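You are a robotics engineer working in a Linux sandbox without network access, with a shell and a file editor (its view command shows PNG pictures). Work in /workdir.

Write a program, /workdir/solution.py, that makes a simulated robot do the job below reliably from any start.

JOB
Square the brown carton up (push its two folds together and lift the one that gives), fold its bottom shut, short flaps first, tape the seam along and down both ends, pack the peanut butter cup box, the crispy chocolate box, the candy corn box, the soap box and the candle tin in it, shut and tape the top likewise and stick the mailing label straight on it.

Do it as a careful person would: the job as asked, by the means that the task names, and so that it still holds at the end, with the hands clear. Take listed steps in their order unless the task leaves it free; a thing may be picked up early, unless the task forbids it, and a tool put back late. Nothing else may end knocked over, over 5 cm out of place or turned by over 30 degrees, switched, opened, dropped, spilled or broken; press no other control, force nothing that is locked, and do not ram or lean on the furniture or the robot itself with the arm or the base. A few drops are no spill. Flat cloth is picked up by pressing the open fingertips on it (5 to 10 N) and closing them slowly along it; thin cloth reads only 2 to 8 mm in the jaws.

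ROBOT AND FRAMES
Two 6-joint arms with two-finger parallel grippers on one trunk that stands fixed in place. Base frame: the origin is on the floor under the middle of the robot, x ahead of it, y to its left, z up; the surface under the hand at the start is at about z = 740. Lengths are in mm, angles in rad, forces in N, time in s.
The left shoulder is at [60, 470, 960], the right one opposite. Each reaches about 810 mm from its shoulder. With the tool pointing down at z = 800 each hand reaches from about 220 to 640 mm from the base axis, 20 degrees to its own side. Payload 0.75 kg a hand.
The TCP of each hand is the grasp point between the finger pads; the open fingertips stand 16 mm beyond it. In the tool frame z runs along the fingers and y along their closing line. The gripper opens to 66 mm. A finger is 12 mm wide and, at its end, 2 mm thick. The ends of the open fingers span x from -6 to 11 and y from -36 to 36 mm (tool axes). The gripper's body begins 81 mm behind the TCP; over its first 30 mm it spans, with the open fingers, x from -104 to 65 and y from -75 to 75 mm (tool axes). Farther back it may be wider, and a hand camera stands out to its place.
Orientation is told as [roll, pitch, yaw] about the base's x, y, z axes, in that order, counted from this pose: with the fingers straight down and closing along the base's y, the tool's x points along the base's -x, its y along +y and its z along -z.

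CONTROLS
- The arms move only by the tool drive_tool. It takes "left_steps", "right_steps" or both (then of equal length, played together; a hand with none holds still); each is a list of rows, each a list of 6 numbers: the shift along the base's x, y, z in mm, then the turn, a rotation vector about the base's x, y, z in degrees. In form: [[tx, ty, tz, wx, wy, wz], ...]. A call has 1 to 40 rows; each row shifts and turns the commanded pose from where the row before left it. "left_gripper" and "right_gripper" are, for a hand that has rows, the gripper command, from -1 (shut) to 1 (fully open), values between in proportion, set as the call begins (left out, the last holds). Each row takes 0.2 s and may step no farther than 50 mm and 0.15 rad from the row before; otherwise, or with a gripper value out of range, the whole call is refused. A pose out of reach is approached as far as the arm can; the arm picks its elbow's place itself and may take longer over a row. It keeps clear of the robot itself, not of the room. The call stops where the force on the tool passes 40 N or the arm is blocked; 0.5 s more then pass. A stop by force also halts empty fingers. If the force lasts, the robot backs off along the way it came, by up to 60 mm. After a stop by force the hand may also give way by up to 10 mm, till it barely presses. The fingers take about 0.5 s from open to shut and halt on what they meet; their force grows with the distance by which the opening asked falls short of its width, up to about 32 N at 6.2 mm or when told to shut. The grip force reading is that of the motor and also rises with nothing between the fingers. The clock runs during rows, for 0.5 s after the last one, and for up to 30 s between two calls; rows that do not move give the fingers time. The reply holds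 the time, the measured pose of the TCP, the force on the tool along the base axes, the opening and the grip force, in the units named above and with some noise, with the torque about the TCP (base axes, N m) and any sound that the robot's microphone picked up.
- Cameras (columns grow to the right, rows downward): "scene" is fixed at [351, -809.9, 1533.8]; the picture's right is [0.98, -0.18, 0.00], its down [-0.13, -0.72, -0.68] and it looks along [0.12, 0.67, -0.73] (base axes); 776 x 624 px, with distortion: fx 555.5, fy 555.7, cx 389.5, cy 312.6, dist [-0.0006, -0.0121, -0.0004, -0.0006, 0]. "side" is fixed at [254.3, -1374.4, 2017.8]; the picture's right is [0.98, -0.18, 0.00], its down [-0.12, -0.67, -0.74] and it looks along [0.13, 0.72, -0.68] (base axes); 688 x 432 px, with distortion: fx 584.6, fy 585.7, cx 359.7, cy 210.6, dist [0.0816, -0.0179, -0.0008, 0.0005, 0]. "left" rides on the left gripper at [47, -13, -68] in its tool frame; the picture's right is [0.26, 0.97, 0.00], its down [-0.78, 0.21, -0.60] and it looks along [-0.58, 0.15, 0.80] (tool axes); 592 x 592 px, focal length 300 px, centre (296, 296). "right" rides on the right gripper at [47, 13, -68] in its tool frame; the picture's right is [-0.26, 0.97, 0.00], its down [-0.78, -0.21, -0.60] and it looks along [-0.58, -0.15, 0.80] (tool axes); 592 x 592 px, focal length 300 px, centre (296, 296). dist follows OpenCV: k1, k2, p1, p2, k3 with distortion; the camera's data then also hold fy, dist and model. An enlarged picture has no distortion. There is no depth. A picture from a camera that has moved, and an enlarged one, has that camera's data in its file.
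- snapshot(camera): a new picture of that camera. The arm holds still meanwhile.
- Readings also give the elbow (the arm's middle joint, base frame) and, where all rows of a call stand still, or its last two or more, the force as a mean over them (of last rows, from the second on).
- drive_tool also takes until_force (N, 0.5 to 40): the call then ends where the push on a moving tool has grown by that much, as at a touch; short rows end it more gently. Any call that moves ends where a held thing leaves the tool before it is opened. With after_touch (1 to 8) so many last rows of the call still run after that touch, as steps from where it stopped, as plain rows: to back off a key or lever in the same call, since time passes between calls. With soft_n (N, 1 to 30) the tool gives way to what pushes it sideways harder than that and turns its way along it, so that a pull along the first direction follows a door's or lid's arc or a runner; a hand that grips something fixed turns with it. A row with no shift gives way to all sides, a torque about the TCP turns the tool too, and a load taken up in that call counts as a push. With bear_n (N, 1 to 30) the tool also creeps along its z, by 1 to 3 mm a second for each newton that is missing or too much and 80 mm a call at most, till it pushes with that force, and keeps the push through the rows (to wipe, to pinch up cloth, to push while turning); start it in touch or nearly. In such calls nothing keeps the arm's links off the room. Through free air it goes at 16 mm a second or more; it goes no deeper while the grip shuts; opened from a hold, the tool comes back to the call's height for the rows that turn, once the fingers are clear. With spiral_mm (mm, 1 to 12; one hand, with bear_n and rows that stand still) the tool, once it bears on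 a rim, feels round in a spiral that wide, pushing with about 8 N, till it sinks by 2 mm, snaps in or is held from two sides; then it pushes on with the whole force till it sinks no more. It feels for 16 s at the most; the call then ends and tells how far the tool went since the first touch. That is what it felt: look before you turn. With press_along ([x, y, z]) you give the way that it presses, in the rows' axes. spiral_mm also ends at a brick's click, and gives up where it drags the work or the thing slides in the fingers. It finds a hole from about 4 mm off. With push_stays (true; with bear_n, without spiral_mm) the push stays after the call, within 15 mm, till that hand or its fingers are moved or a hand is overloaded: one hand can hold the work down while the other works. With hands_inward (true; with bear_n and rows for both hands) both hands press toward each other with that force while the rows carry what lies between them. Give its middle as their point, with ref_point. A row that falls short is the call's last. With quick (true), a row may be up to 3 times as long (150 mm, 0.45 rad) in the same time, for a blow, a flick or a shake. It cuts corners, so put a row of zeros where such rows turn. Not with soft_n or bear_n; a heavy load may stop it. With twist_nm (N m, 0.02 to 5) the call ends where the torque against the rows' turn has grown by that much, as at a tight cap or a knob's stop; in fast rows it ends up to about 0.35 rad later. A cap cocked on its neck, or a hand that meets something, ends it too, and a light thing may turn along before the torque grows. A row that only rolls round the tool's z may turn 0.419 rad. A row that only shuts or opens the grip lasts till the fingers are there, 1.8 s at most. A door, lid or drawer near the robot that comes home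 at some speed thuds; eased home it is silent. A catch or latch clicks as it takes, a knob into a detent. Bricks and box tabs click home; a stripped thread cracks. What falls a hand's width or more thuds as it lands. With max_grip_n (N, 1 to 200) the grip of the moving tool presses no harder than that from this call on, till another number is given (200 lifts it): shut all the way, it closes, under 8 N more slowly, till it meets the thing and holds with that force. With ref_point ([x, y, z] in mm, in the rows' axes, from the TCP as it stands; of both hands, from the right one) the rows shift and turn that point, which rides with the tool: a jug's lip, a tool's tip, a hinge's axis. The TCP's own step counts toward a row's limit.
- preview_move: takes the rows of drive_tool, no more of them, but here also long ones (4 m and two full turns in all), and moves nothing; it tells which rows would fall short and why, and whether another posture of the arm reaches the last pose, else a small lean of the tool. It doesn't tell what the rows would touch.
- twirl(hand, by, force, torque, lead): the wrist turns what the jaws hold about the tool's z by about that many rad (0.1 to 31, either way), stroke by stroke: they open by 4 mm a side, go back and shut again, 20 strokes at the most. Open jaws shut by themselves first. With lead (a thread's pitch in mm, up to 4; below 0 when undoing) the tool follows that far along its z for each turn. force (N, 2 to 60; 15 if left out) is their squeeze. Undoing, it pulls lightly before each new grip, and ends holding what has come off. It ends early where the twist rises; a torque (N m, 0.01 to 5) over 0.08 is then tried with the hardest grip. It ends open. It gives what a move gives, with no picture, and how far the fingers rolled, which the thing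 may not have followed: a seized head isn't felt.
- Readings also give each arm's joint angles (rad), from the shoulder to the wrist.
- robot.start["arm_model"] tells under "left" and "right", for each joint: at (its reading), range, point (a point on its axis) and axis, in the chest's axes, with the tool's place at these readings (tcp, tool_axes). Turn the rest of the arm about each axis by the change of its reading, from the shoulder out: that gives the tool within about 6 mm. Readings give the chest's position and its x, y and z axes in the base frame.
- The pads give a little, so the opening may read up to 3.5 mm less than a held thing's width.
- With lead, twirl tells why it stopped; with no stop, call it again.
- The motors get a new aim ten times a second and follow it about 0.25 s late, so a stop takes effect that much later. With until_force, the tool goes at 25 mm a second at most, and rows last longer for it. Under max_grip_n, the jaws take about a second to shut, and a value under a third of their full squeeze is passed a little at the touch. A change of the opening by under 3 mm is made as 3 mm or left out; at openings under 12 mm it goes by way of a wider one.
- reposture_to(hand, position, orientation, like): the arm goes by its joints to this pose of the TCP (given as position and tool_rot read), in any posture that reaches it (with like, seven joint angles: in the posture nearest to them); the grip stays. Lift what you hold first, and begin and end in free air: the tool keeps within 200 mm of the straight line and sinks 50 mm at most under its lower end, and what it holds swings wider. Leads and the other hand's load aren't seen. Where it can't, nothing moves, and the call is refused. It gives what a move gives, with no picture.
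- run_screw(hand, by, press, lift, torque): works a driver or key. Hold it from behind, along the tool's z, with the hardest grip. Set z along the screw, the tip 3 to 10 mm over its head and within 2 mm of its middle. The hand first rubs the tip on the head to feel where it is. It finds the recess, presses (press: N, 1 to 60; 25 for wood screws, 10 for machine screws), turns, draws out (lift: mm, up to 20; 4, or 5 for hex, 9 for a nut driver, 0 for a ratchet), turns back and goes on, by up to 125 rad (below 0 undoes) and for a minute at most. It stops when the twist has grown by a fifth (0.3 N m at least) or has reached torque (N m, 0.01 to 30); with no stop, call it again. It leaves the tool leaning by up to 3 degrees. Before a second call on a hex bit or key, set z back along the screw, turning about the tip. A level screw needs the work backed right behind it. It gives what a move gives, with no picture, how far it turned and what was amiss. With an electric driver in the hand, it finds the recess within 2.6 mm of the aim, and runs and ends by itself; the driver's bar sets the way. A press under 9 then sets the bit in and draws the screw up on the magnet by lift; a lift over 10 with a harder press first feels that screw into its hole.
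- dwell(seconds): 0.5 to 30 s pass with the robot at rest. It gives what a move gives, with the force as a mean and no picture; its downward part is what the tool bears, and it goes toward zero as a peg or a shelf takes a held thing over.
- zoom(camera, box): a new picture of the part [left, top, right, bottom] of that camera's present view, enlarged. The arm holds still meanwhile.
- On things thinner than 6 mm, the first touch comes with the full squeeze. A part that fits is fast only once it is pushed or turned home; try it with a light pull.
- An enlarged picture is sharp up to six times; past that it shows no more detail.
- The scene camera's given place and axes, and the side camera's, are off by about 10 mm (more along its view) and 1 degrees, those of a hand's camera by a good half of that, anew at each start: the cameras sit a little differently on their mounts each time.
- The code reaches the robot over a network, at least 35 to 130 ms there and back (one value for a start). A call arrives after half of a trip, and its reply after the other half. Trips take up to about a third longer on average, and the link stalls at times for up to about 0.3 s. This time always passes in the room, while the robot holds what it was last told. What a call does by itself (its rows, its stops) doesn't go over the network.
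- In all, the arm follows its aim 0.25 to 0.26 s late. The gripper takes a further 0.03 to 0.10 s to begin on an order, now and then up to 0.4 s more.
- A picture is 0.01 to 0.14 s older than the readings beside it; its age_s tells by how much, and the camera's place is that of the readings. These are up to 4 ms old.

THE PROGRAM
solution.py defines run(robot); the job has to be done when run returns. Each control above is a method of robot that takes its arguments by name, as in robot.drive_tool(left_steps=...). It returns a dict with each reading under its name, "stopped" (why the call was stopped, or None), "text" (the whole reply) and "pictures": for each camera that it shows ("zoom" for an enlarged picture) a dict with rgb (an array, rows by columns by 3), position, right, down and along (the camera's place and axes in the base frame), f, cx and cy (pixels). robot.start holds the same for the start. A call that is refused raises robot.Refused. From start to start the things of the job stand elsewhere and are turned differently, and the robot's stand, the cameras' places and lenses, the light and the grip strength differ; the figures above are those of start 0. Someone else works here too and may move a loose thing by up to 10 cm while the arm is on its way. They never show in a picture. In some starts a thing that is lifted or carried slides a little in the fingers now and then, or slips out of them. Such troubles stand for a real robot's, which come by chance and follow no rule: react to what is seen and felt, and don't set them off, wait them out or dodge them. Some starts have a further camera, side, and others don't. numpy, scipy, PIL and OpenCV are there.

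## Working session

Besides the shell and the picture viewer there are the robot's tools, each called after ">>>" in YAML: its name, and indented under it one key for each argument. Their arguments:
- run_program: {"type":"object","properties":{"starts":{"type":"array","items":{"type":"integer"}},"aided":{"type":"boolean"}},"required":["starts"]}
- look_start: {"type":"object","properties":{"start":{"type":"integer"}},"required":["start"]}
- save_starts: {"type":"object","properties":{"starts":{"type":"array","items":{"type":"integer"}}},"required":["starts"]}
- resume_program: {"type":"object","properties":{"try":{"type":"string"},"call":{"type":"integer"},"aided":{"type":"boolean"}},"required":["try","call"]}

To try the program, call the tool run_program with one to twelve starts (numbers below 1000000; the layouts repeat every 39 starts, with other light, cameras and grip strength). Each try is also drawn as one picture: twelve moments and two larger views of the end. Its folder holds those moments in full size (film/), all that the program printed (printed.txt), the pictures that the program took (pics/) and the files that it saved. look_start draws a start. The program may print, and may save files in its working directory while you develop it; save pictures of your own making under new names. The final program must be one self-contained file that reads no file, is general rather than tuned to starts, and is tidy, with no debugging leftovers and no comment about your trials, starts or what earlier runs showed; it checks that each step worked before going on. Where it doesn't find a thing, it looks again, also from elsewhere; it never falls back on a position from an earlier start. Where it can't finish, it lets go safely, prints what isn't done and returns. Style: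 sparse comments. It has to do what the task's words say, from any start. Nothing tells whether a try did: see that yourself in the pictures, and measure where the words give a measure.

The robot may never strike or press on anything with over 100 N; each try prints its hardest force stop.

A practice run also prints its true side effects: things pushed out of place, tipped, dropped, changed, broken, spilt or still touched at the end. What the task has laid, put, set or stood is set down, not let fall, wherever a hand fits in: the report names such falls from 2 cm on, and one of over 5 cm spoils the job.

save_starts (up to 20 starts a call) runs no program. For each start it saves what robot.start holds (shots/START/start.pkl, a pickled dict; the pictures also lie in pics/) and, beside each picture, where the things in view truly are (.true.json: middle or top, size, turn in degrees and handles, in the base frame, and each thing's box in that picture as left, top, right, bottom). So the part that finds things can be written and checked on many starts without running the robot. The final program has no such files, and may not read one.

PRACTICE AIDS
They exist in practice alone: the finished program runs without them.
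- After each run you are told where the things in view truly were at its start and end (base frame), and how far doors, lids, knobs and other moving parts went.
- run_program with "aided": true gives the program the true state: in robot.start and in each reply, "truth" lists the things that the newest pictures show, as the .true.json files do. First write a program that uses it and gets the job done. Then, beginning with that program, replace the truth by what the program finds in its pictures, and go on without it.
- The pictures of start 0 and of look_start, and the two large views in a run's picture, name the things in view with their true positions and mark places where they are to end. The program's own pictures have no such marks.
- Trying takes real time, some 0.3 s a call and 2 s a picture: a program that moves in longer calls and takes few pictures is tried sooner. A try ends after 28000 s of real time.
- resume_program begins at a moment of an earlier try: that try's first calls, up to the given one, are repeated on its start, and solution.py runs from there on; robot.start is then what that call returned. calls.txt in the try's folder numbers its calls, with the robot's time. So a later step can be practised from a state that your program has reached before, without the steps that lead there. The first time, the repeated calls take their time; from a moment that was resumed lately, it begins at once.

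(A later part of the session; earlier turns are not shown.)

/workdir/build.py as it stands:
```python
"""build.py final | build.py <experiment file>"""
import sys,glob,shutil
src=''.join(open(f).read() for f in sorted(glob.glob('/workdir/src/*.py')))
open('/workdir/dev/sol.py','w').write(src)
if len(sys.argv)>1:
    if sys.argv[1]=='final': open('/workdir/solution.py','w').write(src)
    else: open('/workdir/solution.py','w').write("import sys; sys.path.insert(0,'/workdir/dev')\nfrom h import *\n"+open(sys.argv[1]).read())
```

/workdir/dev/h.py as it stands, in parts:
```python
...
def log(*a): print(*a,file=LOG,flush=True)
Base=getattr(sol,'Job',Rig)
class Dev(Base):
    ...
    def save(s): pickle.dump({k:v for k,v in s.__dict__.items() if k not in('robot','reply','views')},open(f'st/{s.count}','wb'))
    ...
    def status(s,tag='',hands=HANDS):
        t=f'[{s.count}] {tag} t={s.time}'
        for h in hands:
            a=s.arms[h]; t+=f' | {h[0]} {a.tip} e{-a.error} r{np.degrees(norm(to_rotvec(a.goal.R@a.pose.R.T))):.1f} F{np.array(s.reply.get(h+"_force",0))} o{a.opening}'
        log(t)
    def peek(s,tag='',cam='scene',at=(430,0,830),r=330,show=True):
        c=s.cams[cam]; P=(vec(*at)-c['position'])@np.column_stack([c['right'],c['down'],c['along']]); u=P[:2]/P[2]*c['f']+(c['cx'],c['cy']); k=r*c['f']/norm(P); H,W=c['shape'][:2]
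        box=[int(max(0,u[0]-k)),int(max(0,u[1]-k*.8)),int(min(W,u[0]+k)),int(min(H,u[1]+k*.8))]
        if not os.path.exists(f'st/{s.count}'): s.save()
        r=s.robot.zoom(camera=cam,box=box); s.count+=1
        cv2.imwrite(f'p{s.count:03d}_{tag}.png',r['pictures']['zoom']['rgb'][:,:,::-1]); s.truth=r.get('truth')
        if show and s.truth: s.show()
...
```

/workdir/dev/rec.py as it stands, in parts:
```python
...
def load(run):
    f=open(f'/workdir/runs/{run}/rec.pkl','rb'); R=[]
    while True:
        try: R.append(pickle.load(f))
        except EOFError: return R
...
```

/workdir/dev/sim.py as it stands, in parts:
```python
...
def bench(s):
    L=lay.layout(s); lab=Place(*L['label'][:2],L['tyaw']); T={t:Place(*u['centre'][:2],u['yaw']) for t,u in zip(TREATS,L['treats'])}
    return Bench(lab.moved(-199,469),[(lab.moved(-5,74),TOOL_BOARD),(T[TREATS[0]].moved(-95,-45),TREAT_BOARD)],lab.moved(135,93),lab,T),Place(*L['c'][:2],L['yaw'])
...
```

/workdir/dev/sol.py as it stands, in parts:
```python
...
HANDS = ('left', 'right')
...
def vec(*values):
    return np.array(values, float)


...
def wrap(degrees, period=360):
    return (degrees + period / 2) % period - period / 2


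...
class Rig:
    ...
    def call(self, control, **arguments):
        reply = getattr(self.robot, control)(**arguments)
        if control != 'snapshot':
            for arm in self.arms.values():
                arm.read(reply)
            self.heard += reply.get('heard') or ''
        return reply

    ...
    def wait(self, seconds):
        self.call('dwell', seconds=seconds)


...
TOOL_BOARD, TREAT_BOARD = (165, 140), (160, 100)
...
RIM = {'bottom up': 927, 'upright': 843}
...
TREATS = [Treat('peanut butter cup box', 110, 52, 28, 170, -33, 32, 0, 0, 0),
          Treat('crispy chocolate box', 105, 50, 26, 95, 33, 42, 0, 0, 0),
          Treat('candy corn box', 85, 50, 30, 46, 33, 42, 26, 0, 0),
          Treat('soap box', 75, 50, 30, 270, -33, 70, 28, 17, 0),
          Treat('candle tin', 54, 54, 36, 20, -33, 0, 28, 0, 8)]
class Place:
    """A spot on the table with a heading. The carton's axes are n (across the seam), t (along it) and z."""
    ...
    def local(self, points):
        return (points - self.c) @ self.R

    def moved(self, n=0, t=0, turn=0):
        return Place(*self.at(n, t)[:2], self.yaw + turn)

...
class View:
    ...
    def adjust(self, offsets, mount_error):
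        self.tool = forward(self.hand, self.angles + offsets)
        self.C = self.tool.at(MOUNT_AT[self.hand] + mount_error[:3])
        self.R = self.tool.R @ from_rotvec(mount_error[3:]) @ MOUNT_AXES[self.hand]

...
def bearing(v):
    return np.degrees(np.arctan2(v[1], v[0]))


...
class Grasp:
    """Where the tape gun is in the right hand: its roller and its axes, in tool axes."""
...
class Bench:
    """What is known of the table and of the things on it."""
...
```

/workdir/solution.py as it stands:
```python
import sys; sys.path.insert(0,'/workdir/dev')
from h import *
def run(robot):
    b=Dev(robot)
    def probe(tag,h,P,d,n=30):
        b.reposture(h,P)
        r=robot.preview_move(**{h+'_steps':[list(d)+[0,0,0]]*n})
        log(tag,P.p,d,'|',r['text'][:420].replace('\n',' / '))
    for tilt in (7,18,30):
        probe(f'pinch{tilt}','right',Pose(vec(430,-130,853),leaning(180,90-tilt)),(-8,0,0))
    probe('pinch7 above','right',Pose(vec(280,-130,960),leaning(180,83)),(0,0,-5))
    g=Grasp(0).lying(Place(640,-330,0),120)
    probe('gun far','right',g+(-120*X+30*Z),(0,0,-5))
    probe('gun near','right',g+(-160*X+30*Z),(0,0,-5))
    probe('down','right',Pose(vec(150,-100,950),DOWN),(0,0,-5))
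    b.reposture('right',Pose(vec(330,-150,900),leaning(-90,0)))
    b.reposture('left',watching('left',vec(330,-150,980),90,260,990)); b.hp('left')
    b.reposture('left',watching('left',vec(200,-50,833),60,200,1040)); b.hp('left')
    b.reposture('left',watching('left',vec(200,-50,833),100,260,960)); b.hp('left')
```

View /workdir/start0/pics/000_scene.png

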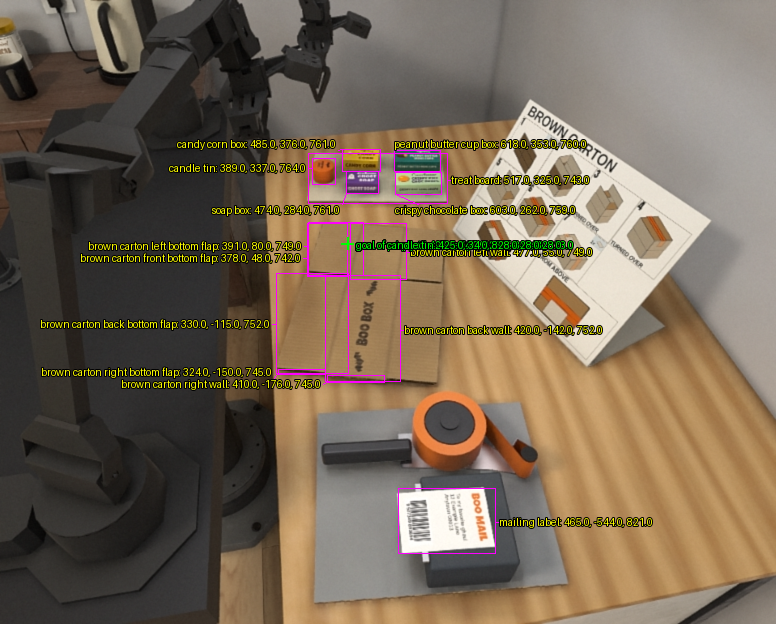

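```bash
cd /workdir && python3 build.py && time python3 dev/sim.py -v 2>&1 | cut -c1-260
```

```text
0 t=850 calls=368 pics=74 cpu=5 (444.6, -60.7) turned -16.0 slide(453.8, -68.2) -7.6 up(429.7, -0.4) -0.9 twist(445.3, -39.6) 46.1 twist(429.7, -0.4) -0.9 tip_o(449.1, 52.1) 0.0 up(406.8, 52.1) 1.3 twist(420.6, -31.5) 47.7
1 t=845 calls=358 pics=73 cpu=4 (417.4, 20.3) turned 16.0 slide(413.2, 26.7) 16.1 up(385.0, 0.0) 0.0 twist(385.0, 0.0) 54.0 twist(385.0, 0.0) 0.0 tip_o(425.0, 17.8) 0.0 up(370.1, 17.8) 2.3 twist(384.2, 0.0) 53.2
2 t=890 calls=366 pics=73 cpu=4 (424.3, -82.1) turned -12.0 slide(424.7, -83.0) -9.7 up(385.0, 0.0) 0.0 twist(385.0, 0.0) 54.0 twist(385.0, 0.0) 0.0 tip_o(425.0, 17.8) 0.0 up(370.1, 17.8) 2.3 twist(384.2, 0.0) 53.2
3 t=881 calls=378 pics=75 cpu=4 (449.6, -0.4) turned -7.0 slide(398.5, 3.8) 0.4 up(385.0, 0.0) 0.0 twist(395.1, -0.2) 52.6 twist(385.0, 0.0) 0.0 tip_o(425.0, 17.8) 0.0 up(370.1, 17.8) 2.3 twist(384.2, 0.0) 53.2
4 t=840 calls=358 pics=73 cpu=4 (389.0, 40.0) turned 0.0 slide(391.0, 32.8) 2.0 up(385.0, 0.0) 0.0 twist(385.0, 0.0) 54.0 twist(385.0, 0.0) 0.0 tip_o(425.0, 17.8) 0.0 up(370.1, 17.8) 2.3 twist(384.2, 0.0) 53.2
5 t=834 calls=357 pics=73 cpu=4 (395.0, 82.9) turned 15.0 slide(438.6, 88.6) 15.3 up(385.0, 0.0) 0.0 twist(385.0, 0.0) 54.0 twist(385.0, 0.0) 0.0 tip_o(425.0, 17.8) 0.0 up(370.1, 17.8) 2.3 twist(384.2, 0.0) 53.2
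6 t=874 calls=378 pics=75 cpu=5 (478.6, -47.9) turned -3.0 slide(488.2, -22.0) -0.4 up(472.5, 7.0) -1.9 twist(476.8, -53.9) 58.9 twist(472.5, 7.0) -1.9 tip_o(468.6, 88.7) 8.3 up(441.3, 88.7) -7.8 twist(469.3, -79.9) 40.3
7 t=832 calls=351 pics=71 cpu=3 (422.3, -36.0) turned 9.0 up(385.0, 0.0) 0.0 twist(385.0, 0.0) 54.0 twist(385.0, 0.0) 0.0 tip_o(425.0, 17.8) 0.0 up(370.1, 17.8) 2.3 twist(384.2, 0.0) 53.2
8 t=853 calls=367 pics=74 cpu=4 (345.8, 16.6) turned -11.0 slide(444.8, 43.8) 6.9 up(385.0, 0.0) 0.0 twist(385.0, 0.0) 54.0 twist(385.0, 0.0) 0.0 tip_o(425.0, 17.8) 0.0 up(370.1, 17.8) 2.3 twist(384.2, 0.0) 53.2
9 t=905 calls=374 pics=74 cpu=4 (410.9, 14.1) turned -20.0 slide(392.4, 20.7) -19.6 up(385.0, 0.0) 0.0 twist(385.0, 0.0) 54.0 twist(385.0, 0.0) 0.0 tip_o(425.0, 17.8) 0.0 up(370.1, 17.8) 2.3 twist(384.2, 0.0) 53.2
10 t=845 calls=351 pics=71 cpu=3 (393.6, -31.7) turned -5.0 up(385.0, 0.0) 0.0 twist(387.5, 0.0) 53.8 twist(385.0, 0.0) 0.0 tip_o(425.0, 17.8) 0.0 up(370.1, 17.8) 2.3 twist(384.2, 0.0) 53.2
11 t=826 calls=351 pics=71 cpu=3 (488.0, -7.9) turned 2.0 up(385.0, 0.0) 0.0 twist(402.3, -4.6) 51.6 twist(385.0, 0.0) 0.0 tip_o(425.0, 17.8) 0.0 up(370.1, 17.8) 2.3 twist(384.2, 0.0) 53.2
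12 t=841 calls=357 pics=73 cpu=4 (388.8, 33.8) turned 8.0 slide(484.9, 47.2) 11.7 up(409.5, 0.0) 0.0 twist(409.0, -10.0) 50.8 twist(409.5, 0.0) 0.0 tip_o(425.0, 28.0) 0.0 up(384.4, 28.0) 3.4 twist(394.5, -8.5) 51.7
13 t=886 calls=379 pics=75 cpu=4 (456.2, -55.7) turned -10.0 slide(454.8, -21.8) -6.6 up(385.0, 0.0) 0.0 twist(385.0, 0.0) 54.0 twist(385.0, 0.0) 0.0 tip_o(425.0, 17.8) 0.0 up(370.1, 17.8) 2.3 twist(384.2, 0.0) 53.2
14 t=835 calls=358 pics=73 cpu=4 (400.3, -34.0) turned 9.0 slide(452.2, -28.7) 0.9 up(414.2, 0.0) 0.0 twist(429.5, -25.2) 48.2 twist(414.2, 0.0) 0.0 tip_o(425.0, 30.6) 0.0 up(386.2, 30.6) 2.5 twist(404.6, -18.7) 49.7
15 t=856 calls=359 pics=73 cpu=4 (422.6, 20.5) turned 14.0 slide(427.5, 40.7) 10.4 up(385.0, 0.0) 0.0 twist(385.0, 0.0) 54.0 twist(385.0, 0.0) 0.0 tip_o(425.0, 17.8) 0.0 up(370.1, 17.8) 2.3 twist(384.2, 0.0) 53.2
16 t=833 calls=351 pics=71 cpu=3 (439.0, -10.0) turned 0.0 up(385.0, 0.0) 0.0 twist(392.0, -0.5) 53.1 twist(385.0, 0.0) 0.0 tip_o(425.0, 17.8) 0.0 up(370.1, 17.8) 2.3 twist(384.2, 0.0) 53.2
17 t=856 calls=371 pics=73 cpu=3 (389.0, -10.0) turned 0.0 up(385.0, 0.0) 0.0 twist(385.0, 0.0) 54.0 twist(385.0, 0.0) 0.0 tip_o(425.0, 17.8) 0.0 up(370.1, 17.8) 2.3 twist(384.2, 0.0) 53.2
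18 t=889 calls=388 pics=76 cpu=4 (418.8, -10.2) turned 8.0 slide(419.3, -4.6) 7.8 up(385.0, 0.0) 0.0 twist(385.0, 0.0) 54.0 twist(385.0, 0.0) 0.0 tip_o(425.0, 17.8) 0.0 up(370.1, 17.8) 2.3 twist(384.2, 0.0) 53.2
19 t=875 calls=376 pics=76 cpu=4 (328.6, 26.6) turned -7.0 slide(329.4, 20.8) -4.0 slide(350.7, 18.1) -3.0 up(385.0, 0.0) 0.0 twist(385.0, 0.0) 54.0 twist(385.0, 0.0) 0.0 tip_o(425.0, 17.8) 0.0 up(370.1, 17.8) 2.3 twist(384.2, 0.0) 53.2
20 t=847 calls=359 pics=73 cpu=4 (468.6, -70.9) turned -3.0 slide(464.1, -66.8) -1.6 up(406.7, -0.2) -0.6 twist(425.6, -22.7) 48.7 twist(406.7, -0.2) -0.6 tip_o(425.0, 26.9) 0.0 up(380.4, 26.9) 1.7 twist(400.8, -12.8) 51.0
21 t=857 calls=367 pics=74 cpu=4 (386.6, 63.3) turned 24.0 slide(424.4, 63.3) 19.5 up(385.0, 0.0) 0.0 twist(393.8, -2.4) 52.9 twist(385.0, 0.0) 0.0 tip_o(425.0, 17.8) 0.0 up(370.1, 17.8) 2.3 twist(384.2, 0.0) 53.2
22 t=848 calls=359 pics=73 cpu=4 (393.5, 32.4) turned -30.0 slide(385.6, 31.5) -17.9 up(385.0, 0.0) 0.0 twist(385.0, 0.0) 54.0 twist(385.0, 0.0) 0.0 tip_o(425.0, 17.8) 0.0 up(370.1, 17.8) 2.3 twist(384.2, 0.0) 53.2
23 t=850 calls=359 pics=73 cpu=4 (462.0, -38.9) turned -2.0 slide(461.5, -1.9) -0.7 up(385.0, 0.0) 0.0 twist(385.0, 0.0) 54.0 twist(385.0, 0.0) 0.0 tip_o(425.0, 17.8) 0.0 up(370.1, 17.8) 2.3 twist(384.2, 0.0) 53.2
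24 t=834 calls=351 pics=71 cpu=4 (439.0, -10.0) turned 0.0 up(385.0, 0.0) 0.0 twist(392.0, -0.5) 53.1 twist(385.0, 0.0) 0.0 tip_o(425.0, 17.8) 0.0 up(370.1, 17.8) 2.3 twist(384.2, 0.0) 53.2
25 t=852 calls=368 pics=74 cpu=4 (411.6, -45.5) turned 14.0 slide(425.0, -18.6) 9.7 up(385.0, 0.0) 0.0 twist(396.6, -1.7) 52.4 twist(385.0, 0.0) 0.0 tip_o(425.0, 17.8) 0.0 up(370.1, 17.8) 2.3 twist(384.2, 0.0) 53.2
26 t=848 calls=357 pics=73 cpu=4 (442.4, 79.3) turned 5.0 slide(435.5, 97.1) 15.3 up(385.0, 0.0) 0.0 twist(358.9, 28.3) 57.0 twist(385.0, 0.0) 0.0 tip_o(425.0, 19.4) 0.0 up(368.8, 19.4) 0.0 twist(341.1, 25.7) 58.1
27 t=867 calls=369 pics=74 cpu=4 (429.7, 13.6) turned -26.0 slide(431.1, -14.1) -5.3 up(385.0, 0.0) 0.0 twist(385.0, 0.0) 54.0 twist(385.0, 0.0) 0.0 tip_o(425.0, 17.8) 0.0 up(370.1, 17.8) 2.3 twist(384.2, 0.0) 53.2
28 t=842 calls=359 pics=73 cpu=4 (371.6, 130.6) turned -7.0 slide(374.1, 111.5) -2.2 up(383.8, 32.8) 2.6 twist(342.5, 46.9) 59.3 twist(383.8, 32.8) 2.6 tip_o(449.1, 36.4) 0.0 up(385.8, 33.1) 2.7 twist(333.4, 45.5) 59.9
29 t=844 calls=361 pics=72 cpu=3 (439.0, -10.0) turned 0.0 up(385.0, 0.0) 0.0 twist(392.0, -0.5) 53.1 twist(385.0, 0.0) 0.0 tip_o(425.0, 17.8) 0.0 up(370.1, 17.8) 2.3 twist(384.2, 0.0) 53.2
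30 t=839 calls=351 pics=71 cpu=3 (439.0, -10.0) turned 0.0 up(385.0, 0.0) 0.0 twist(392.0, -0.5) 53.1 twist(385.0, 0.0) 0.0 tip_o(425.0, 17.8) 0.0 up(370.1, 17.8) 2.3 twist(384.2, 0.0) 53.2
31 t=862 calls=369 pics=74 cpu=4 (432.1, 28.5) turned -6.0 slide(463.4, 13.5) -0.4 up(385.0, 0.0) 0.0 twist(385.0, 0.0) 54.0 twist(385.0, 0.0) 0.0 tip_o(425.0, 17.8) 0.0 up(370.1, 17.8) 2.3 twist(384.2, 0.0) 53.2
32 t=845 calls=359 pics=73 cpu=3 (434.8, -57.4) turned -11.0 slide(422.1, -46.9) -11.9 up(385.0, 0.0) 0.0 twist(385.0, 0.0) 54.0 twist(385.0, 0.0) 0.0 tip_o(425.0, 17.8) 0.0 up(370.1, 17.8) 2.3 twist(384.2, 0.0) 53.2
33 t=828 calls=350 pics=71 cpu=4 (400.2, -11.8) turned -22.0 up(406.1, -0.8) -0.8 twist(412.7, -12.7) 50.3 twist(406.1, -0.8) -0.8 tip_o(425.0, 28.2) 0.0 up(380.0, 28.2) 0.3 twist(387.9, -3.9) 52.5
34 t=845 calls=359 pics=73 cpu=4 (398.6, 73.3) turned 24.0 slide(432.5, 100.6) 15.7 up(385.0, 0.0) 0.0 twist(372.7, 14.5) 55.3 twist(385.0, 0.0) 0.0 tip_o(425.0, 17.8) 0.0 up(370.1, 17.8) 2.3 twist(369.2, 8.7) 54.6
35 t=850 calls=359 pics=73 cpu=4 (489.0, 90.0) turned 0.0 slide(445.3, 114.5) 1.1 up(425.0, 0.0) 0.0 twist(428.6, -4.8) 49.5 twist(425.0, 0.0) 0.0 tip_o(449.1, 35.1) 0.0 up(393.1, 35.1) 4.7 twist(409.0, -5.7) 50.9
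36 t=850 calls=360 pics=73 cpu=4 (389.0, 140.0) turned 0.0 slide(395.9, 121.7) 1.7 up(385.0, 30.7) 0.0 twist(338.3, 47.4) 59.6 twist(385.0, 30.7) 0.0 tip_o(425.0, 31.7) 0.0 up(378.2, 31.7) -0.4 twist(334.2, 44.6) 59.7
37 t=843 calls=358 pics=73 cpu=4 (389.0, 40.0) turned 0.0 slide(391.0, 32.8) 2.0 up(385.0, 0.0) 0.0 twist(385.0, 0.0) 54.0 twist(385.0, 0.0) 0.0 tip_o(425.0, 17.8) 0.0 up(370.1, 17.8) 2.3 twist(384.2, 0.0) 53.2
38 t=874 calls=379 pics=75 cpu=4 (413.0, -48.1) turned 15.0 slide(437.0, -14.8) 14.0 up(385.0, 0.0) 0.0 twist(385.0, 0.0) 54.0 twist(385.0, 0.0) 0.0 tip_o(425.0, 17.8) 0.0 up(370.1, 17.8) 2.3 twist(384.2, 0.0) 53.2
bring_nearer:upr l hits card 1 18:-0.772
bring_nearer:upr l q5 2 18:0.0469 13:-0.0912
inspect:bot r limit6 2 9:0.0858 2:-0.0247
inspect:upr l limit2 1 6:-0.0426
inspect:upr l reach 1 6:613
inspect:upr r limit6 2 9:0.0853 2:-0.0614
label:upr l limit2 1 6:-0.00711
label:upr l reach 1 6:630
locate:upr l reach 3 18:605 13:605 3:593
pack:upr l hits card 2 19:13.1 34:12.1
pick:upr l hits card 4 19:16.5 34:15.8 38:0.617 18:-0.968
pick:upr l hits carton 2 20:1.54 2:-0.971
pick:upr l reach 3 18:605 13:604 3:590
return_gun:bot g hits carton 2 9:7.5 2:0.236
return_gun:bot r M 1 6:157
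return_gun:bot r jump 6 2:1.12 13:0.52 27:0.407 7:0.37 20:0.359 38:0.356
return_gun:bot r limit6 2 9:0.103 2:-0.0613
return_gun:bot r q5 5 9:0.147 2:-0.0423 13:-0.0985 27:-0.128 38:-0.149
return_gun:bot r reach 1 6:614
return_gun:upr g hits carton 1 9:-0.14
return_gun:upr r jump 6 2:1.12 13:0.52 27:0.407 7:0.37 20:0.359 38:0.356
return_gun:upr r limit6 2 9:0.103 2:-0.0613
return_gun:upr r q5 5 9:0.147 2:-0.0423 13:-0.0985 27:-0.128 38:-0.149
roll_along_wall:bot r M 2 6:166 35:152
roll_along_wall:bot r reach 1 6:632
run_tape:bot g hits feeder 2 28:-0.0805 35:-0.516
run_tape:bot g hits other hand 7 0:11.4 14:8.98 35:7.7 20:6.61 6:0.831 33:-2.61 12:-5.28
run_tape:bot l hits other hand 1 0:-3.89
run_tape:bot l reach 2 0:595 35:591
run_tape:bot r M 4 6:166 35:153 28:152 36:151
run_tape:bot r hits other hand 1 0:-4.7
run_tape:bot r limit6 1 9:0.00265
run_tape:bot r reach 1 6:635
run_tape:upr g hits feeder 22 6:36.7 35:32.6 28:15.7 36:14.9 26:14.7 34:13.3 3:13
run_tape:upr g hits other hand 4 6:10.2 0:7.98 14:-3.56 35:-4.82
run_tape:upr l hits other hand 1 6:8.48
run_tape:upr l jump 38 28:0.457 36:0.456 26:0.427 34:0.368 38:0.348 37:0.348 32:0.348
run_tape:upr l reach 1 6:591
run_tape:upr r M 2 28:151 36:151
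run_tape:upr r hits other hand 1 6:12.6
run_tape:upr r limit6 1 9:0.00205
slide_flat:fla r hits roll 1 23:-2.69
slide_flat:fla r q5 1 22:-0.0606
square_up:fla r hits roll 24 32:10.3 28:9.6 36:7.39 1:1.3 27:-0.779 8:-0.983 6:-0.99
take_gun:bot r jump 10 2:1.36 13:0.67 27:0.508 7:0.468 20:0.453 38:0.443 0:0.372
take_gun:bot r limit4 1 2:-0.0481
take_gun:bot r limit6 1 9:0.111
take_gun:bot r q5 3 9:0.396 2:-0.0565 13:-0.133
take_gun:upr r jump 10 2:1.36 13:0.67 27:0.508 7:0.468 20:0.453 38:0.443 0:0.372
take_gun:upr r limit4 1 2:-0.0481
take_gun:upr r limit6 1 9:0.111
take_gun:upr r q5 3 9:0.396 2:-0.0565 13:-0.133
tip_up:on  l hits carton 30 26:-1.63 38:-1.63 37:-1.63 34:-1.63 32:-1.63 31:-1.63 30:-1.63
tip_up:on  l hits platform 7 6:8.43 36:4.38 33:4.38 20:4.38 14:4.38 12:4.38 0:-1.05
tip_up:on  r hits carton 33 0:-1.76 38:-1.84 37:-1.84 34:-1.84 32:-1.84 31:-1.84 30:-1.84
tip_up:on  r hits platform 7 6:5.91 36:4.38 33:4.38 20:4.38 14:4.38 12:4.38 0:-1.05
tip_up:tub l hits carton 13 1:0.897 21:0.783 5:-1.43 38:-1.5 25:-1.77 18:-1.79 7:-1.86
tip_up:tub l hits platform 28 28:33.6 36:32.2 1:15.3 21:15.1 19:15.1 34:13.2 26:11.4
tip_up:tub l limit6 7 28:0.403 36:0.347 35:0.301 33:0.17 22:0.16 9:0.128 19:-0.0503
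tip_up:tub r hits carton 27 33:10.1 28:6.78 22:6.24 9:6.04 19:4.68 36:4.28 32:4.11
tip_up:tub r hits platform 29 28:34.9 36:32.2 33:30.8 19:17.5 22:12.2 17:10.8 10:10.8
tip_up:tub r limit2 4 28:-0.06 33:-0.0713 22:-0.0748 9:-0.079
real	2m24.565s
user	2m23.158s
sys	0m0.651s
```

```bash
cd /workdir && ls runs | tail -12; ls runs/065*/ ; python3 - <<'E'
import pickle,glob,sys
sys.path.insert(0,'dev')
fs=sorted(glob.glob('runs/065*/view*.pkl'))
print(fs)
d=pickle.load(open(fs[0],'rb'))
for t in d[5] or []: print(t)
import json
d=json.load(open('shots/16/pics/000_scene.true.json'))
for t in d['things']: print(t)
print({k:v for k,v in d.items() if k!='things'})
E
tail -40 runs/065*/printed.txt | cut -c1-400
```

```text
055_start16
056_start16
057_start16
058_start16
059_start16
060_start16
061_start16
062_start16
063_start16
064_start16
065_start16
066_start35
calls.txt
film
film.png
log.txt
p519_over.png
p520_l.png
p522_laid.png
p527_pat.png
p529_open.png
p531_off.png
p535_end.png
p536_l.png
pics
printed.txt
rec.pkl
solution.py
st
view520.pkl
view536.pkl
['runs/065_start16/view520.pkl', 'runs/065_start16/view536.pkl']
{'name': 'brown carton', 'centre': [358.0, -92.0, 792.0], 'size': [240.0, 101.0, 4.0], 'yaw': 150.0, 'tilt': 90, 'foot_top_z': [742.0, 843.0]}
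{'name': 'mailing label', 'centre': [352.0, -56.0, 891.0], 'size': [76.0, 114.0, 0.0], 'yaw': 62.0, 'tilt': 42, 'foot_top_z': [855.0, 928.0]}
{'name': 'brown carton front top flap', 'centre': [379.0, -54.0, 843.0], 'handles': [[396.0, -24.0, 843.0]], 'moves': 'turns', 'axis': [-0.87, 0.49, 0.0], 'pivot': [358.0, -92.0, 843.0], 'now': 89.9, 'shut_open': [90.0, 0.0]}
{'name': 'brown carton left top flap', 'centre': [465.0, -55.0, 839.0], 'handles': [[435.0, -39.0, 839.0]], 'moves': 'turns', 'axis': [-0.46, -0.89, 0.0], 'pivot': [504.0, -75.0, 839.0], 'now': 90.2, 'shut_open': [90.0, 0.0]}
{'name': 'brown carton back top flap', 'centre': [416.0, 25.0, 843.0], 'handles': [[399.0, -5.0, 843.0]], 'moves': 'turns', 'axis': [0.87, -0.49, 0.0], 'pivot': [438.0, 62.0, 843.0], 'now': 90.2, 'shut_open': [90.0, 0.0]}
{'name': 'brown carton right top flap', 'centre': [330.0, 25.0, 839.0], 'handles': [[361.0, 10.0, 839.0]], 'moves': 'turns', 'axis': [0.46, 0.89, 0.0], 'pivot': [292.0, 45.0, 839.0], 'now': 89.9, 'shut_open': [90.0, 0.0]}
{'name': 'brown carton left wall', 'centre': [504.0, -75.0, 792.0], 'moves': 'turns', 'axis': [0.0, 0.0, -1.0], 'pivot': [541.0, 2.0, 792.0], 'now': 87.7, 'shut_open': [90.0, 0.0]}
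{'name': 'brown carton right wall', 'centre': [292.0, 45.0, 792.0], 'moves': 'turns', 'axis': [0.0, 0.0, -1.0], 'pivot': [254.0, -31.0, 792.0], 'now': 87.7, 'shut_open': [90.0, 0.0]}
{'name': 'brown carton back wall', 'centre': [438.0, 62.0, 792.0], 'moves': 'turns', 'axis': [0.0, 0.0, -1.0], 'pivot': [332.0, 120.0, 792.0], 'now': 92.3, 'shut_open': [90.0, 0.0]}
{'name': 'black tape gun', 'centre': [463.0, -330.0, 775.0], 'size': [307.0, 125.0, 58.0], 'yaw': -2.0, 'tilt': 0, 'foot_top_z': [746.0, 804.0], 'handles': [[369.0, -344.0, 775.0]]}
{'name': 'tool board', 'centre': [459.0, -395.0, 743.0], 'size': [280.0, 330.0, 6.0], 'yaw': -90.0, 'tilt': 0, 'foot_top_z': [740.0, 746.0]}
{'name': 'label feeder', 'centre': [490.0, -469.0, 783.0], 'size': [120.0, 118.0, 75.0], 'yaw': -90.0, 'tilt': 0, 'foot_top_z': [746.0, 821.0]}
{'name': 'carton leaflet', 'centre': [829.0, -10.0, 873.0], 'size': [420.0, 193.0, 265.0], 'yaw': -90.0, 'tilt': 0, 'foot_top_z': [740.0, 1005.0]}
{'name': 'brown carton', 'centre': [439.0, 75.0, 742.0], 'size': [240.0, 101.0, 4.0], 'yaw': -90.0, 'tilt': 0, 'foot_top_z': [740.0, 743.0], 'box': [350, 311, 470, 385]}
{'name': 'peanut butter cup box', 'centre': [611.0, 437.0, 760.0], 'size': [110.0, 52.0, 28.0], 'yaw': -6.0, 'tilt': 0, 'foot_top_z': [746.0, 774.0], 'box': [432, 516, 526, 607]}
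{'name': 'brown carton inside', 'top': [394.0, 75.0, 828.0], 'size': [228.0, 158.0], 'yaw': -90.0}
{'name': 'crispy chocolate box', 'centre': [601.0, 345.0, 759.0], 'size': [105.0, 50.0, 26.0], 'yaw': -4.0, 'tilt': 0, 'foot_top_z': [746.0, 772.0], 'box': [393, 461, 479, 542]}
{'name': 'candy corn box', 'centre': [477.0, 452.0, 761.0], 'size': [85.0, 50.0, 30.0], 'yaw': -9.0, 'tilt': 0, 'foot_top_z': [746.0, 776.0], 'box': [520, 467, 598, 537]}
{'name': 'soap box', 'centre': [472.0, 359.0, 761.0], 'size': [75.0, 50.0, 30.0], 'yaw': -6.0, 'tilt': 0, 'foot_top_z': [746.0, 776.0], 'box': [477, 418, 544, 481]}
{'name': 'candle tin', 'centre': [384.0, 408.0, 764.0], 'size': [54.0, 54.0, 36.0], 'yaw': -96.0, 'tilt': 0, 'foot_top_z': [746.0, 782.0], 'box': [557, 412, 601, 457]}
{'name': 'mailing label', 'centre': [464.0, -469.0, 821.0], 'size': [76.0, 114.0, 0.0], 'yaw': -90.0, 'tilt': 0, 'foot_top_z': [820.0, 822.0], 'box': [160, 97, 234, 142]}
{'name': 'brown carton back bottom flap', 'centre': [345.0, -95.0, 752.0], 'handles': [[310.0, -134.0, 752.0]], 'moves': 'turns', 'axis': [0.0, -1.0, 0.0], 'pivot': [388.0, -95.0, 752.0], 'now': 0.0, 'shut_open': [90.0, 0.0], 'box': [315, 180, 436, 278]}
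{'name': 'brown carton front bottom flap', 'centre': [345.0, 75.0, 742.0], 'handles': [[310.0, 114.0, 742.0]], 'moves': 'turns', 'axis': [0.0, 1.0, 0.0], 'pivot': [388.0, 75.0, 742.0], 'now': 0.0, 'shut_open': [90.0, 0.0], 'box': [398, 254, 505, 346]}
{'name': 'brown carton left bottom flap', 'centre': [349.0, 110.0, 749.0], 'handles': [[314.0, 83.0, 750.0]], 'moves': 'turns', 'axis': [0.0, -1.0, 0.03], 'pivot': [392.0, 110.0, 749.0], 'now': 0.0, 'shut_open': [90.0, 0.0], 'box': [399, 255, 505, 346]}
{'name': 'brown carton back wall', 'centre': [439.0, -95.0, 752.0], 'moves': 'turns', 'axis': [-1.0, 0.0, 0.0], 'pivot': [439.0, -215.0, 750.0], 'now': 178.0, 'shut_open': [90.0, 0.0], 'box': [268, 200, 399, 312]}
{'name': 'brown carton right bottom flap', 'centre': [349.0, -130.0, 745.0], 'handles': [[314.0, -103.0, 744.0]], 'moves': 'turns', 'axis': [0.0, 1.0, -0.03], 'pivot': [392.0, -130.0, 745.0], 'now': -0.0, 'shut_open': [90.0, 0.0]}
{'name': 'brown carton left wall', 'centre': [439.0, 110.0, 749.0], 'moves': 'turns', 'axis': [-1.0, 0.0, 0.0], 'pivot': [439.0, 25.0, 750.0], 'now': 2.0, 'shut_open': [90.0, 0.0], 'box': [354, 280, 468, 382]}
{'name': 'brown carton right wall', 'centre': [439.0, -130.0, 745.0], 'moves': 'turns', 'axis': [-1.0, 0.0, 0.0], 'pivot': [439.0, -45.0, 743.0], 'now': 2.0, 'shut_open': [90.0, 0.0]}
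{'name': 'brown carton back top flap', 'centre': [533.0, -95.0, 752.0], 'handles': [[568.0, -95.0, 752.0]], 'moves': 'turns', 'axis': [0.0, 1.0, 0.0], 'pivot': [490.0, -95.0, 752.0], 'now': 0.0, 'shut_open': [90.0, 0.0], 'box': [228, 228, 351, 339]}
{'time_s': 0.0}
```

```bash
cd /workdir && cat exp/e1.py; ls exp; cat runs/064*/log.txt | cut -c1-330 | tail -30
```

```text
def run(robot):
    b=Dev(robot,'062_start16',508); b.watch=['mailing label']
    L,R=b.arms['left'],b.arms['right']
    box=Place(397,-16,60.3); top=845; lab=Place(464,-469,0); spot=box.moved(-45,0,90)
    b.shift({h:Z*80 for h in HANDS})
    b.reposture('left',patting(spot,top,90,110)); P=holding_label(lab,821,35); b.reposture('right',P+Z*100)
    b.move(dict(right=P),right_gripper=.55); b.settle(['right'],1.5)
    b.move(dict(right=holding_label(lab,821,0,-2)),speed=8); b.settle(['right'],1.5); b.status('in')
    b.grip(['right'],0,4); b.status('shut')
    b.move(dict(right=[holding_label(lab,821,-5,20),holding_label(lab,821,-14,55),holding_label(lab,821,-14,115)]),speed=10); b.tr()
    b.swing(dict(right=holding_label(spot,top,-24,95))); b.move(dict(right=holding_label(spot,top,-24,66))); b.settle(['right'],1.5); b.status('over'); b.peek('over',at=spot.at(z=top),r=170); b.hp('left')
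    b.move(dict(right=[holding_label(spot,top,-24,55),holding_label(spot,top,-12,35),holding_label(spot,top,-4,18),holding_label(spot,top,0,2)]),speed=5); b.status('laid'); b.peek('laid',at=spot.at(z=top),r=170)
    b.move(dict(left=patting(spot,top,38,15)),left_gripper=.3); b.settle(['left'])
    b.move(dict(left=patting(spot,top,38,0,6)),speed=6); b.move(dict(left=[patting(spot,top,38,12),patting(spot,top,0,12),patting(spot,top,0,0,6)]),speed=8); b.status('pat'); b.peek('pat',at=spot.at(z=top),r=170)
    b.grip(['right'],16,2); b.peek('open',at=spot.at(z=top),r=170)
    b.move(dict(right=[holding_label(spot,top,30,0),holding_label(spot,top,60,10)]),speed=6); b.status('off'); b.peek('off',at=spot.at(z=top),r=170)
    b.move(dict(right=holding_label(spot,top,110,90)))
    b.move(dict(left=[patting(spot,top,0,25),patting(spot,top,-38,25),patting(spot,top,-38,0,6),patting(spot,top,-38,40)]),speed=8); b.move(dict(left=patting(spot,top,60,130)))
    b.peek('end',at=spot.at(z=top),r=170); log(spot,b.thing('mailing label')); b.hp('left'); b.wait(.5); b.save()
e1.py
e2.py
[512] pre t=977.2 | l [336.1 113.  832.7] e[-0.4  1.5 -0.3] r0.4 F[-2.9  2.3  1. ] o66.0 | r [ 456.2 -144.1  831.8] e[-1.4 -0.6 -1.2] r0.3 F[0.5 1.1 2.5] o66.0
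[513] cage t=978.6 | l [341.8  94.4 822.6] e[-0.5  4.1 -0.4] r0.6 F[-6.3  9.1  5.7] o66.0 | r [ 459.2 -130.7  823.6] e[ 7.5 -8.5  0.6] r1.4 F[-4.2 -5.5  2.9] o66.0
      C [361.0, -96.0, 792.0] y151.0 t90, back B=90, back T=90, back wall=92, front T=90, left T=90, left wall=88, mailing label [464.0, -469.0, 821.0] y-90.0 t0, right T=90, right wall=88
[515] twisted t=983.5 | l [445.6 118.  820.8] e[ 4.4  7.5 -2.2] r0.8 F[-4.7  4.5  0.4] o66.0 | r [ 334.3 -108.   821. ] e[ 5.5 -7.6 -2. ] r1.1 F[ 3.9  2.  -0.3] o66.0
[518] settled t=986.2 | l [448.9 119.3 823.4] e[7.7 8.8 0.4] r1.6 F[ 0.1 10.2 -6.2] o66.0 | r [ 330.1 -104.3  821.5] e[ 1.3 -3.9 -1.5] r3.5 F[ -3.9 -14.7   1.8] o66.0
      C [303.0, -7.0, 793.0] y97.0 t90, back B=90, back T=90, back wall=92, front T=90, left T=90, left wall=88, mailing label [464.0, -469.0, 821.0] y-90.0 t0, right T=90, right wall=88
      C [296.0, -3.0, 792.0] y92.0 t90, back B=90, back T=90, back wall=92, front T=90, left T=90, left wall=88, mailing label [464.0, -469.0, 821.0] y-90.0 t0, right T=90, right wall=88
[523] pre t=997.5 | l [460.6 129.1 928.6] e[ -9.5 -15.8   5.6] r0.3 F[ 1.3 -0.4 -0.6] o66.0 | r [ 385.4 -470.3  825.9] e[-0.6 -1.3 -0.1] r0.3 F[-1.  -0.9  2.6] o30.0
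[525] in t=1000.0 | l [460.9 129.1 929.3] e[ -9.2 -15.8   6.3] r0.4 F[ 2.5 -1.4 -1.1] o66.0 | r [ 421.7 -468.7  820.1] e[ 0.7  0.3 -0.9] r0.5 F[-1.2 -1.2 -3.1] o30.0
      C [296.0, -3.0, 792.0] y92.0 t90, back T=90, back wall=92, front T=90, left T=90, left wall=88, mailing label [464.0, -469.0, 821.0] y-90.0 t0, right T=90, right wall=88
[527] shut t=1001.8 | l [460.6 129.4 929.3] e[ -9.5 -15.6   6.3] r0.3 F[ 2.1 -0.1 -1.6] o66.0 | r [ 424.7 -468.7  831. ] e[ 3.7  0.3 10. ] r2.9 F[-8.2  0.8 15.1] o0.5
      C [296.0, -3.0, 792.0] y92.0 t90, back T=90, back wall=92, front T=90, left T=90, left wall=88, mailing label [466.0, -469.0, 829.0] y-90.0 t0, right T=90, right wall=88
[529] pull t=1003.3 | l [460.6 129.4 929.3] e[ -9.5 -15.6   6.3] r0.3 F[ 2.1 -0.5 -0.9] o66.0 | r [ 425.8 -468.3  836.1] e[1.8 0.7 0.1] r0.4 F[-0.2  0.4 -2.5] o0.0
      C [296.0, -3.0, 792.0] y92.0 t90, back T=90, back wall=92, front T=90, left T=90, left wall=88, mailing label [467.0, -469.0, 831.0] y-90.0 t2, right T=90, right wall=88
{'name': 'mailing label', 'centre': [467.0, -469.0, 831.0], 'size': [76.0, 114.0, 0.0], 'yaw': -90.0, 'tilt': 2, 'foot_top_z': [821.0, 842.0]}
[531] pull t=1004.9 | l [460.6 129.3 930.4] e[ -9.5 -15.6   7.4] r0.4 F[ 1.  -0.5 -1.3] o66.0 | r [ 429.4 -469.6  855.4] e[ 0.4 -0.6 -0.6] r0.1 F[-0.2 -0.2 -3.1] o0.0
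      C [296.0, -3.0, 792.0] y92.0 t90, back T=90, back wall=92, front T=90, left T=90, left wall=88, mailing label [469.0, -470.0, 841.0] y-90.0 t20, right T=90, right wall=88
{'name': 'mailing label', 'centre': [469.0, -470.0, 841.0], 'size': [76.0, 114.0, 0.0], 'yaw': -90.0, 'tilt': 20, 'foot_top_z': [821.0, 861.0]}
[533] pull t=1006.7 | l [461.  129.1 931. ] e[ -9.1 -15.9   8. ] r0.5 F[ 2.3 -0.8 -0.2] o66.0 | r [ 435.7 -468.5  884.2] e[-0.3  0.5 -0.8] r0.5 F[ 0.1  0.4 -2.6] o0.0
      C [296.0, -3.0, 792.0] y92.0 t90, back T=90, back wall=92, front T=90, left T=90, left wall=88, mailing label [468.0, -468.0, 856.0] y-90.0 t41, right T=90, right wall=88
{'name': 'mailing label', 'centre': [468.0, -468.0, 856.0], 'size': [76.0, 114.0, 0.0], 'yaw': -90.0, 'tilt': 41, 'foot_top_z': [821.0, 891.0]}
[535] pull t=1009.6 | l [461.7 129.8 932. ] e[ -8.4 -15.1   9. ] r0.7 F[ 1.7 -2.  -0.9] o66.0 | r [ 436.3 -468.9  938.3] e[ 0.3  0.1 -1.7] r0.6 F[-1.1  0.3 -2. ] o0.0
      C [296.0, -3.0, 792.0] y92.0 t90, back T=90, back wall=92, front T=90, left T=90, left wall=88, mailing label [467.0, -469.0, 908.0] y-90.0 t43, right T=90, right wall=88
{'name': 'mailing label', 'centre': [467.0, -469.0, 908.0], 'size': [76.0, 114.0, 0.0], 'yaw': -90.0, 'tilt': 43, 'foot_top_z': [872.0, 944.0]}
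```

```bash
cd /workdir && df -h . | tail -1; du -sh runs; ls runs/065*/pics | head -5; cat runs/065*/pics/520_left.json; echo; head -c 1500 runs/065*/printed.txt; grep -c . runs/065*/calls.txt; tail -3 runs/065*/calls.txt | cut -c1-300; cat dev/off.py
```

```text
/dev/vda        252G  2.5G   79G   4% /
770M	runs
593_scene.json
593_scene.png
596_zoom.json
596_zoom.png
597_left.json

537
535 1019.2 s zoom
536 1019.4 s snapshot
537 1020.6 s dwell
import sys,os; sys.path.insert(0,'/workdir/dev'); os.makedirs('/tmp/o',exist_ok=True); os.chdir('/tmp/o')
from bot import *
import glob,json
def loadcal(D):
    views=pickle.load(open(D+'/calviews.pkl','rb'));cal=solve_calibration(views)
    for v in views: v.C,v.R=hand_camera(v.hand,v.q,cal[v.hand])
    return views,cal
def ortho(v,z,x0,x1,y0,y1,k=1.0,grid=50):
    xs=np.arange(x0,x1,1/k);ys=np.arange(y1,y0,-1/k);Xg,Yg=np.meshgrid(xs,ys)
    uv=v.project(np.dstack([Xg,Yg,np.full_like(Xg,z)])).astype(np.float32)
    im=cv2.remap(v.rgb[:,:,::-1].copy(),uv[...,0],uv[...,1],cv2.INTER_CUBIC)
    if grid:
      for x in range(int(np.ceil(x0/grid))*grid,int(x1),grid):
        for y in range(int(np.ceil(y0/grid))*grid,int(y1),grid): cv2.circle(im,(int((x-x0)*k),int((y1-y)*k)),1,(0,255,0),-1)
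        cv2.putText(im,str(x),(int((x-x0)*k)-10,10),0,0.35,(0,255,0),1)
      for y in range(int(np.ceil(y0/grid))*grid,int(y1),grid): cv2.putText(im,str(y),(0,int((y1-y)*k)+4),0,0.35,(0,255,0),1)
    return imcat: 'runs/065*/pics/520_left.json': No such file or directory
```

```bash
cd /workdir && cat > dev/truth.py <<'E'
"""true state from truth lists"""
from sol import *
def names(truth): return {t['name']:t for t in truth or ()}
C='brown carton'
def walls(T):
    W={k:vec(*T[n]['centre']) for k,n in(('front',C),('back',C+' back wall'),('left',C+' left wall'),('right',C+' right wall')) if n in T}
    return W
def true_box(T,shape,guess):
    """place, angles; None if the truth is not complete"""
    W=walls(T)
    if shape=='flat':
        if C not in T: return None
        return Place(*T[C]['centre'][:2],T[C]['yaw']+90).moved(0,-85),{}
    if not('left' in W and 'right' in W): return None
    c=(W['left']+W['right'])/2; t=W['left']-W['right']; yaw=guess.yaw+wrap(bearing(t)-90-guess.yaw,180)
    box=Place(c[0],c[1],yaw); A={}
    if shape in RIM:
        end='bottom' if shape=='bottom up' else 'top'
        for side,kind in(('left','short'),('right','short'),('front','long'),('back','long')):
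            f=T.get(f'{C} {side} {end} flap')
            if f is None: return None
            p=box.local(vec(*f['pivot'])); A[kind,'left' if p[1 if kind=='short' else 0]>0 else 'right']=f['now']
    else:
        if C+' left wall' in T: A['wall','left']=T[C+' left wall']['now']
    return box,A
def true_gun(T):
    g=T.get('black tape gun')
    return g and Place(*g['centre'][:2],g['yaw']).moved(141,-50)
def true_label(T):
    g=T.get('mailing label')
    return g and Place(*g['centre'][:2],g['yaw']+90)
def true_treat(T,t):
    g=T.get(t.name)
    return g and Place(*g['centre'][:2],g['yaw'])
E
cat >> dev/h.py <<'E'
from truth import *
def pack_view(v):
    d=dict(v.__dict__); d['rgb']=cv2.imencode('.png',v.rgb)[1]; return d
class Aided(Dev):
    """perception from the truth; records the views"""
    def look(s,hands=HANDS):
        out=[]; s.seen={}
        for h in hands:
            s.truth=None; v=Base.look(s,[h])[0]; v.truth=s.truth; v.n=s.count; s.seen.update(names(s.truth)); out.append(v)
        return out
    def complete(s,f):
        for cam in ('scene','side','left','right'):
            r=f(s.seen)
            if r: return r
            if cam in s.cams: s.truth=None; s.call('snapshot',camera=cam); s.seen.update(names(s.truth))
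        return f(s.seen)
    def record(s,kind,views,**k):
        os.makedirs('vw',exist_ok=True)
        pickle.dump(dict(kind=kind,views=[pack_view(v) for v in views],truth=s.seen,shape=s.shape,box=s.box,angles=dict(s.angles),bench=s.bench,grasp=s.grasp,
            arms={h:(a.pose,a.opening) for h,a in s.arms.items()},**k),open(f'vw/{s.count:03d}_{kind}.pkl','wb'))
    def find_things(s,views):
        for v in views: v.adjust(s.arms[v.hand].offsets,s.arms[v.hand].mount_error); s.seen.update(names(v.truth))
        T=s.seen; lab=true_label(T); tr={t:true_treat(T,t) for t in TREATS}; tb=T['treat board']; ob=T['tool board']
        s.record('things',views)
        s.bench=Bench(lab.moved(-199,469),[(Place(*ob['centre'][:2],ob['yaw']+90),TOOL_BOARD),(Place(*tb['centre'][:2],wrap(tb['yaw'],180)),TREAT_BOARD)],true_gun(T),lab,tr)
        s.box=true_box(T,'flat',None)[0]; log('things',s.box,tb,ob,s.bench.gun,lab)
    def find_carton(s,views,guess):
        r=s.complete(lambda T:true_box(T,s.shape,guess)); s.record('carton',views,guess=guess)
        if not r: log('no truth',sorted(s.seen)); return False
        s.box=r[0]; s.angles={k:v for k,v in r[1].items() if k[0]!='wall'}
        w=s.seen.get(C+' left wall',{}); f=s.seen.get(C,{})
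        log(f'[{s.count}] t={s.time} {s.shape} {s.box} d{guess.local(s.box.c)[:2]} {s.box.yaw-guess.yaw:.1f} wall {w.get("now")} z {w.get("centre",[0]*3)[2]} tilt {f.get("tilt")}',' '.join(f'{k[0][0]}{k[1][0].upper()}={v:.0f}' for k,v in s.angles.items()))
        return True
    def find_gun(s,views):
        g=s.complete(true_gun); s.record('gun',views); s.bench.gun=g; return True
    def find_label(s,views):
        g=s.complete(true_label); s.record('label',views); s.bench.label=g; return True
    def find_treat(s,treat,views):
        g=s.complete(lambda T:true_treat(T,treat)); s.record('treat',views,treat=treat.name); s.bench.treats[treat]=g; return True
    def find_grasp(s,views):
        g=s.complete(lambda T:T.get('black tape gun')); s.record('grasp',views); P=s.arms['right'].pose
        c=(vec(*g['centre'])-P.p)@P.R; h=(vec(*g['handles'][0])-P.p)@P.R
        def res(x):
            G=Grasp(x[0],vec(x[1],0,x[2])); return np.r_[G.roller+G.R@vec(-141,50,0)-c,G.roller+G.R@vec(-235,33,0)-h,x[1:]*0.05]
        x=least_squares(res,[8,0,0]).x; s.grasp=Grasp(x[0],vec(x[1],0,x[2])); log('  grasp',x,res(x),s.arms['right'].opening)
    def find_label_in_hand(s,views,spot):
        g=s.complete(lambda T:T.get('mailing label')); s.record('inhand',views,spot=spot); d=spot.local(vec(*g['centre'])); log('  label in hand',d,g['yaw'],g['tilt'],spot)
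        return spot.moved(0,-d[1])
    def steps(s,first=0,last=99):
        for i,st in enumerate(s.STEPS):
            if first<=i<=last:
                s.save(); log(f'--- {i} {st} call {s.count} t={s.time}'); s.heard=''
                try: getattr(s,st)()
                except (Trouble,s.robot.Refused) as e: log('TROUBLE',e); s.status(); s.peek('trouble'); return
                if s.heard: log('  heard',s.heard[:600])
        s.wait(.5); s.save()
E
cat > exp/full.py <<'E'
def run(robot):
    b=Aided(robot); b.steps()
E
python3 build.py exp/full.py && python3 -c "
import sys; sys.path.insert(0,'dev'); import os; os.chdir('/tmp'); sys.path.insert(0,'/workdir/dev'); import h"; grep -h "heard" runs/063*/log.txt | head -5
```

```text
  heard 474 rip
  heard 475 rip
  heard 476 rip
  heard 478 rip
  heard 479 rip
```

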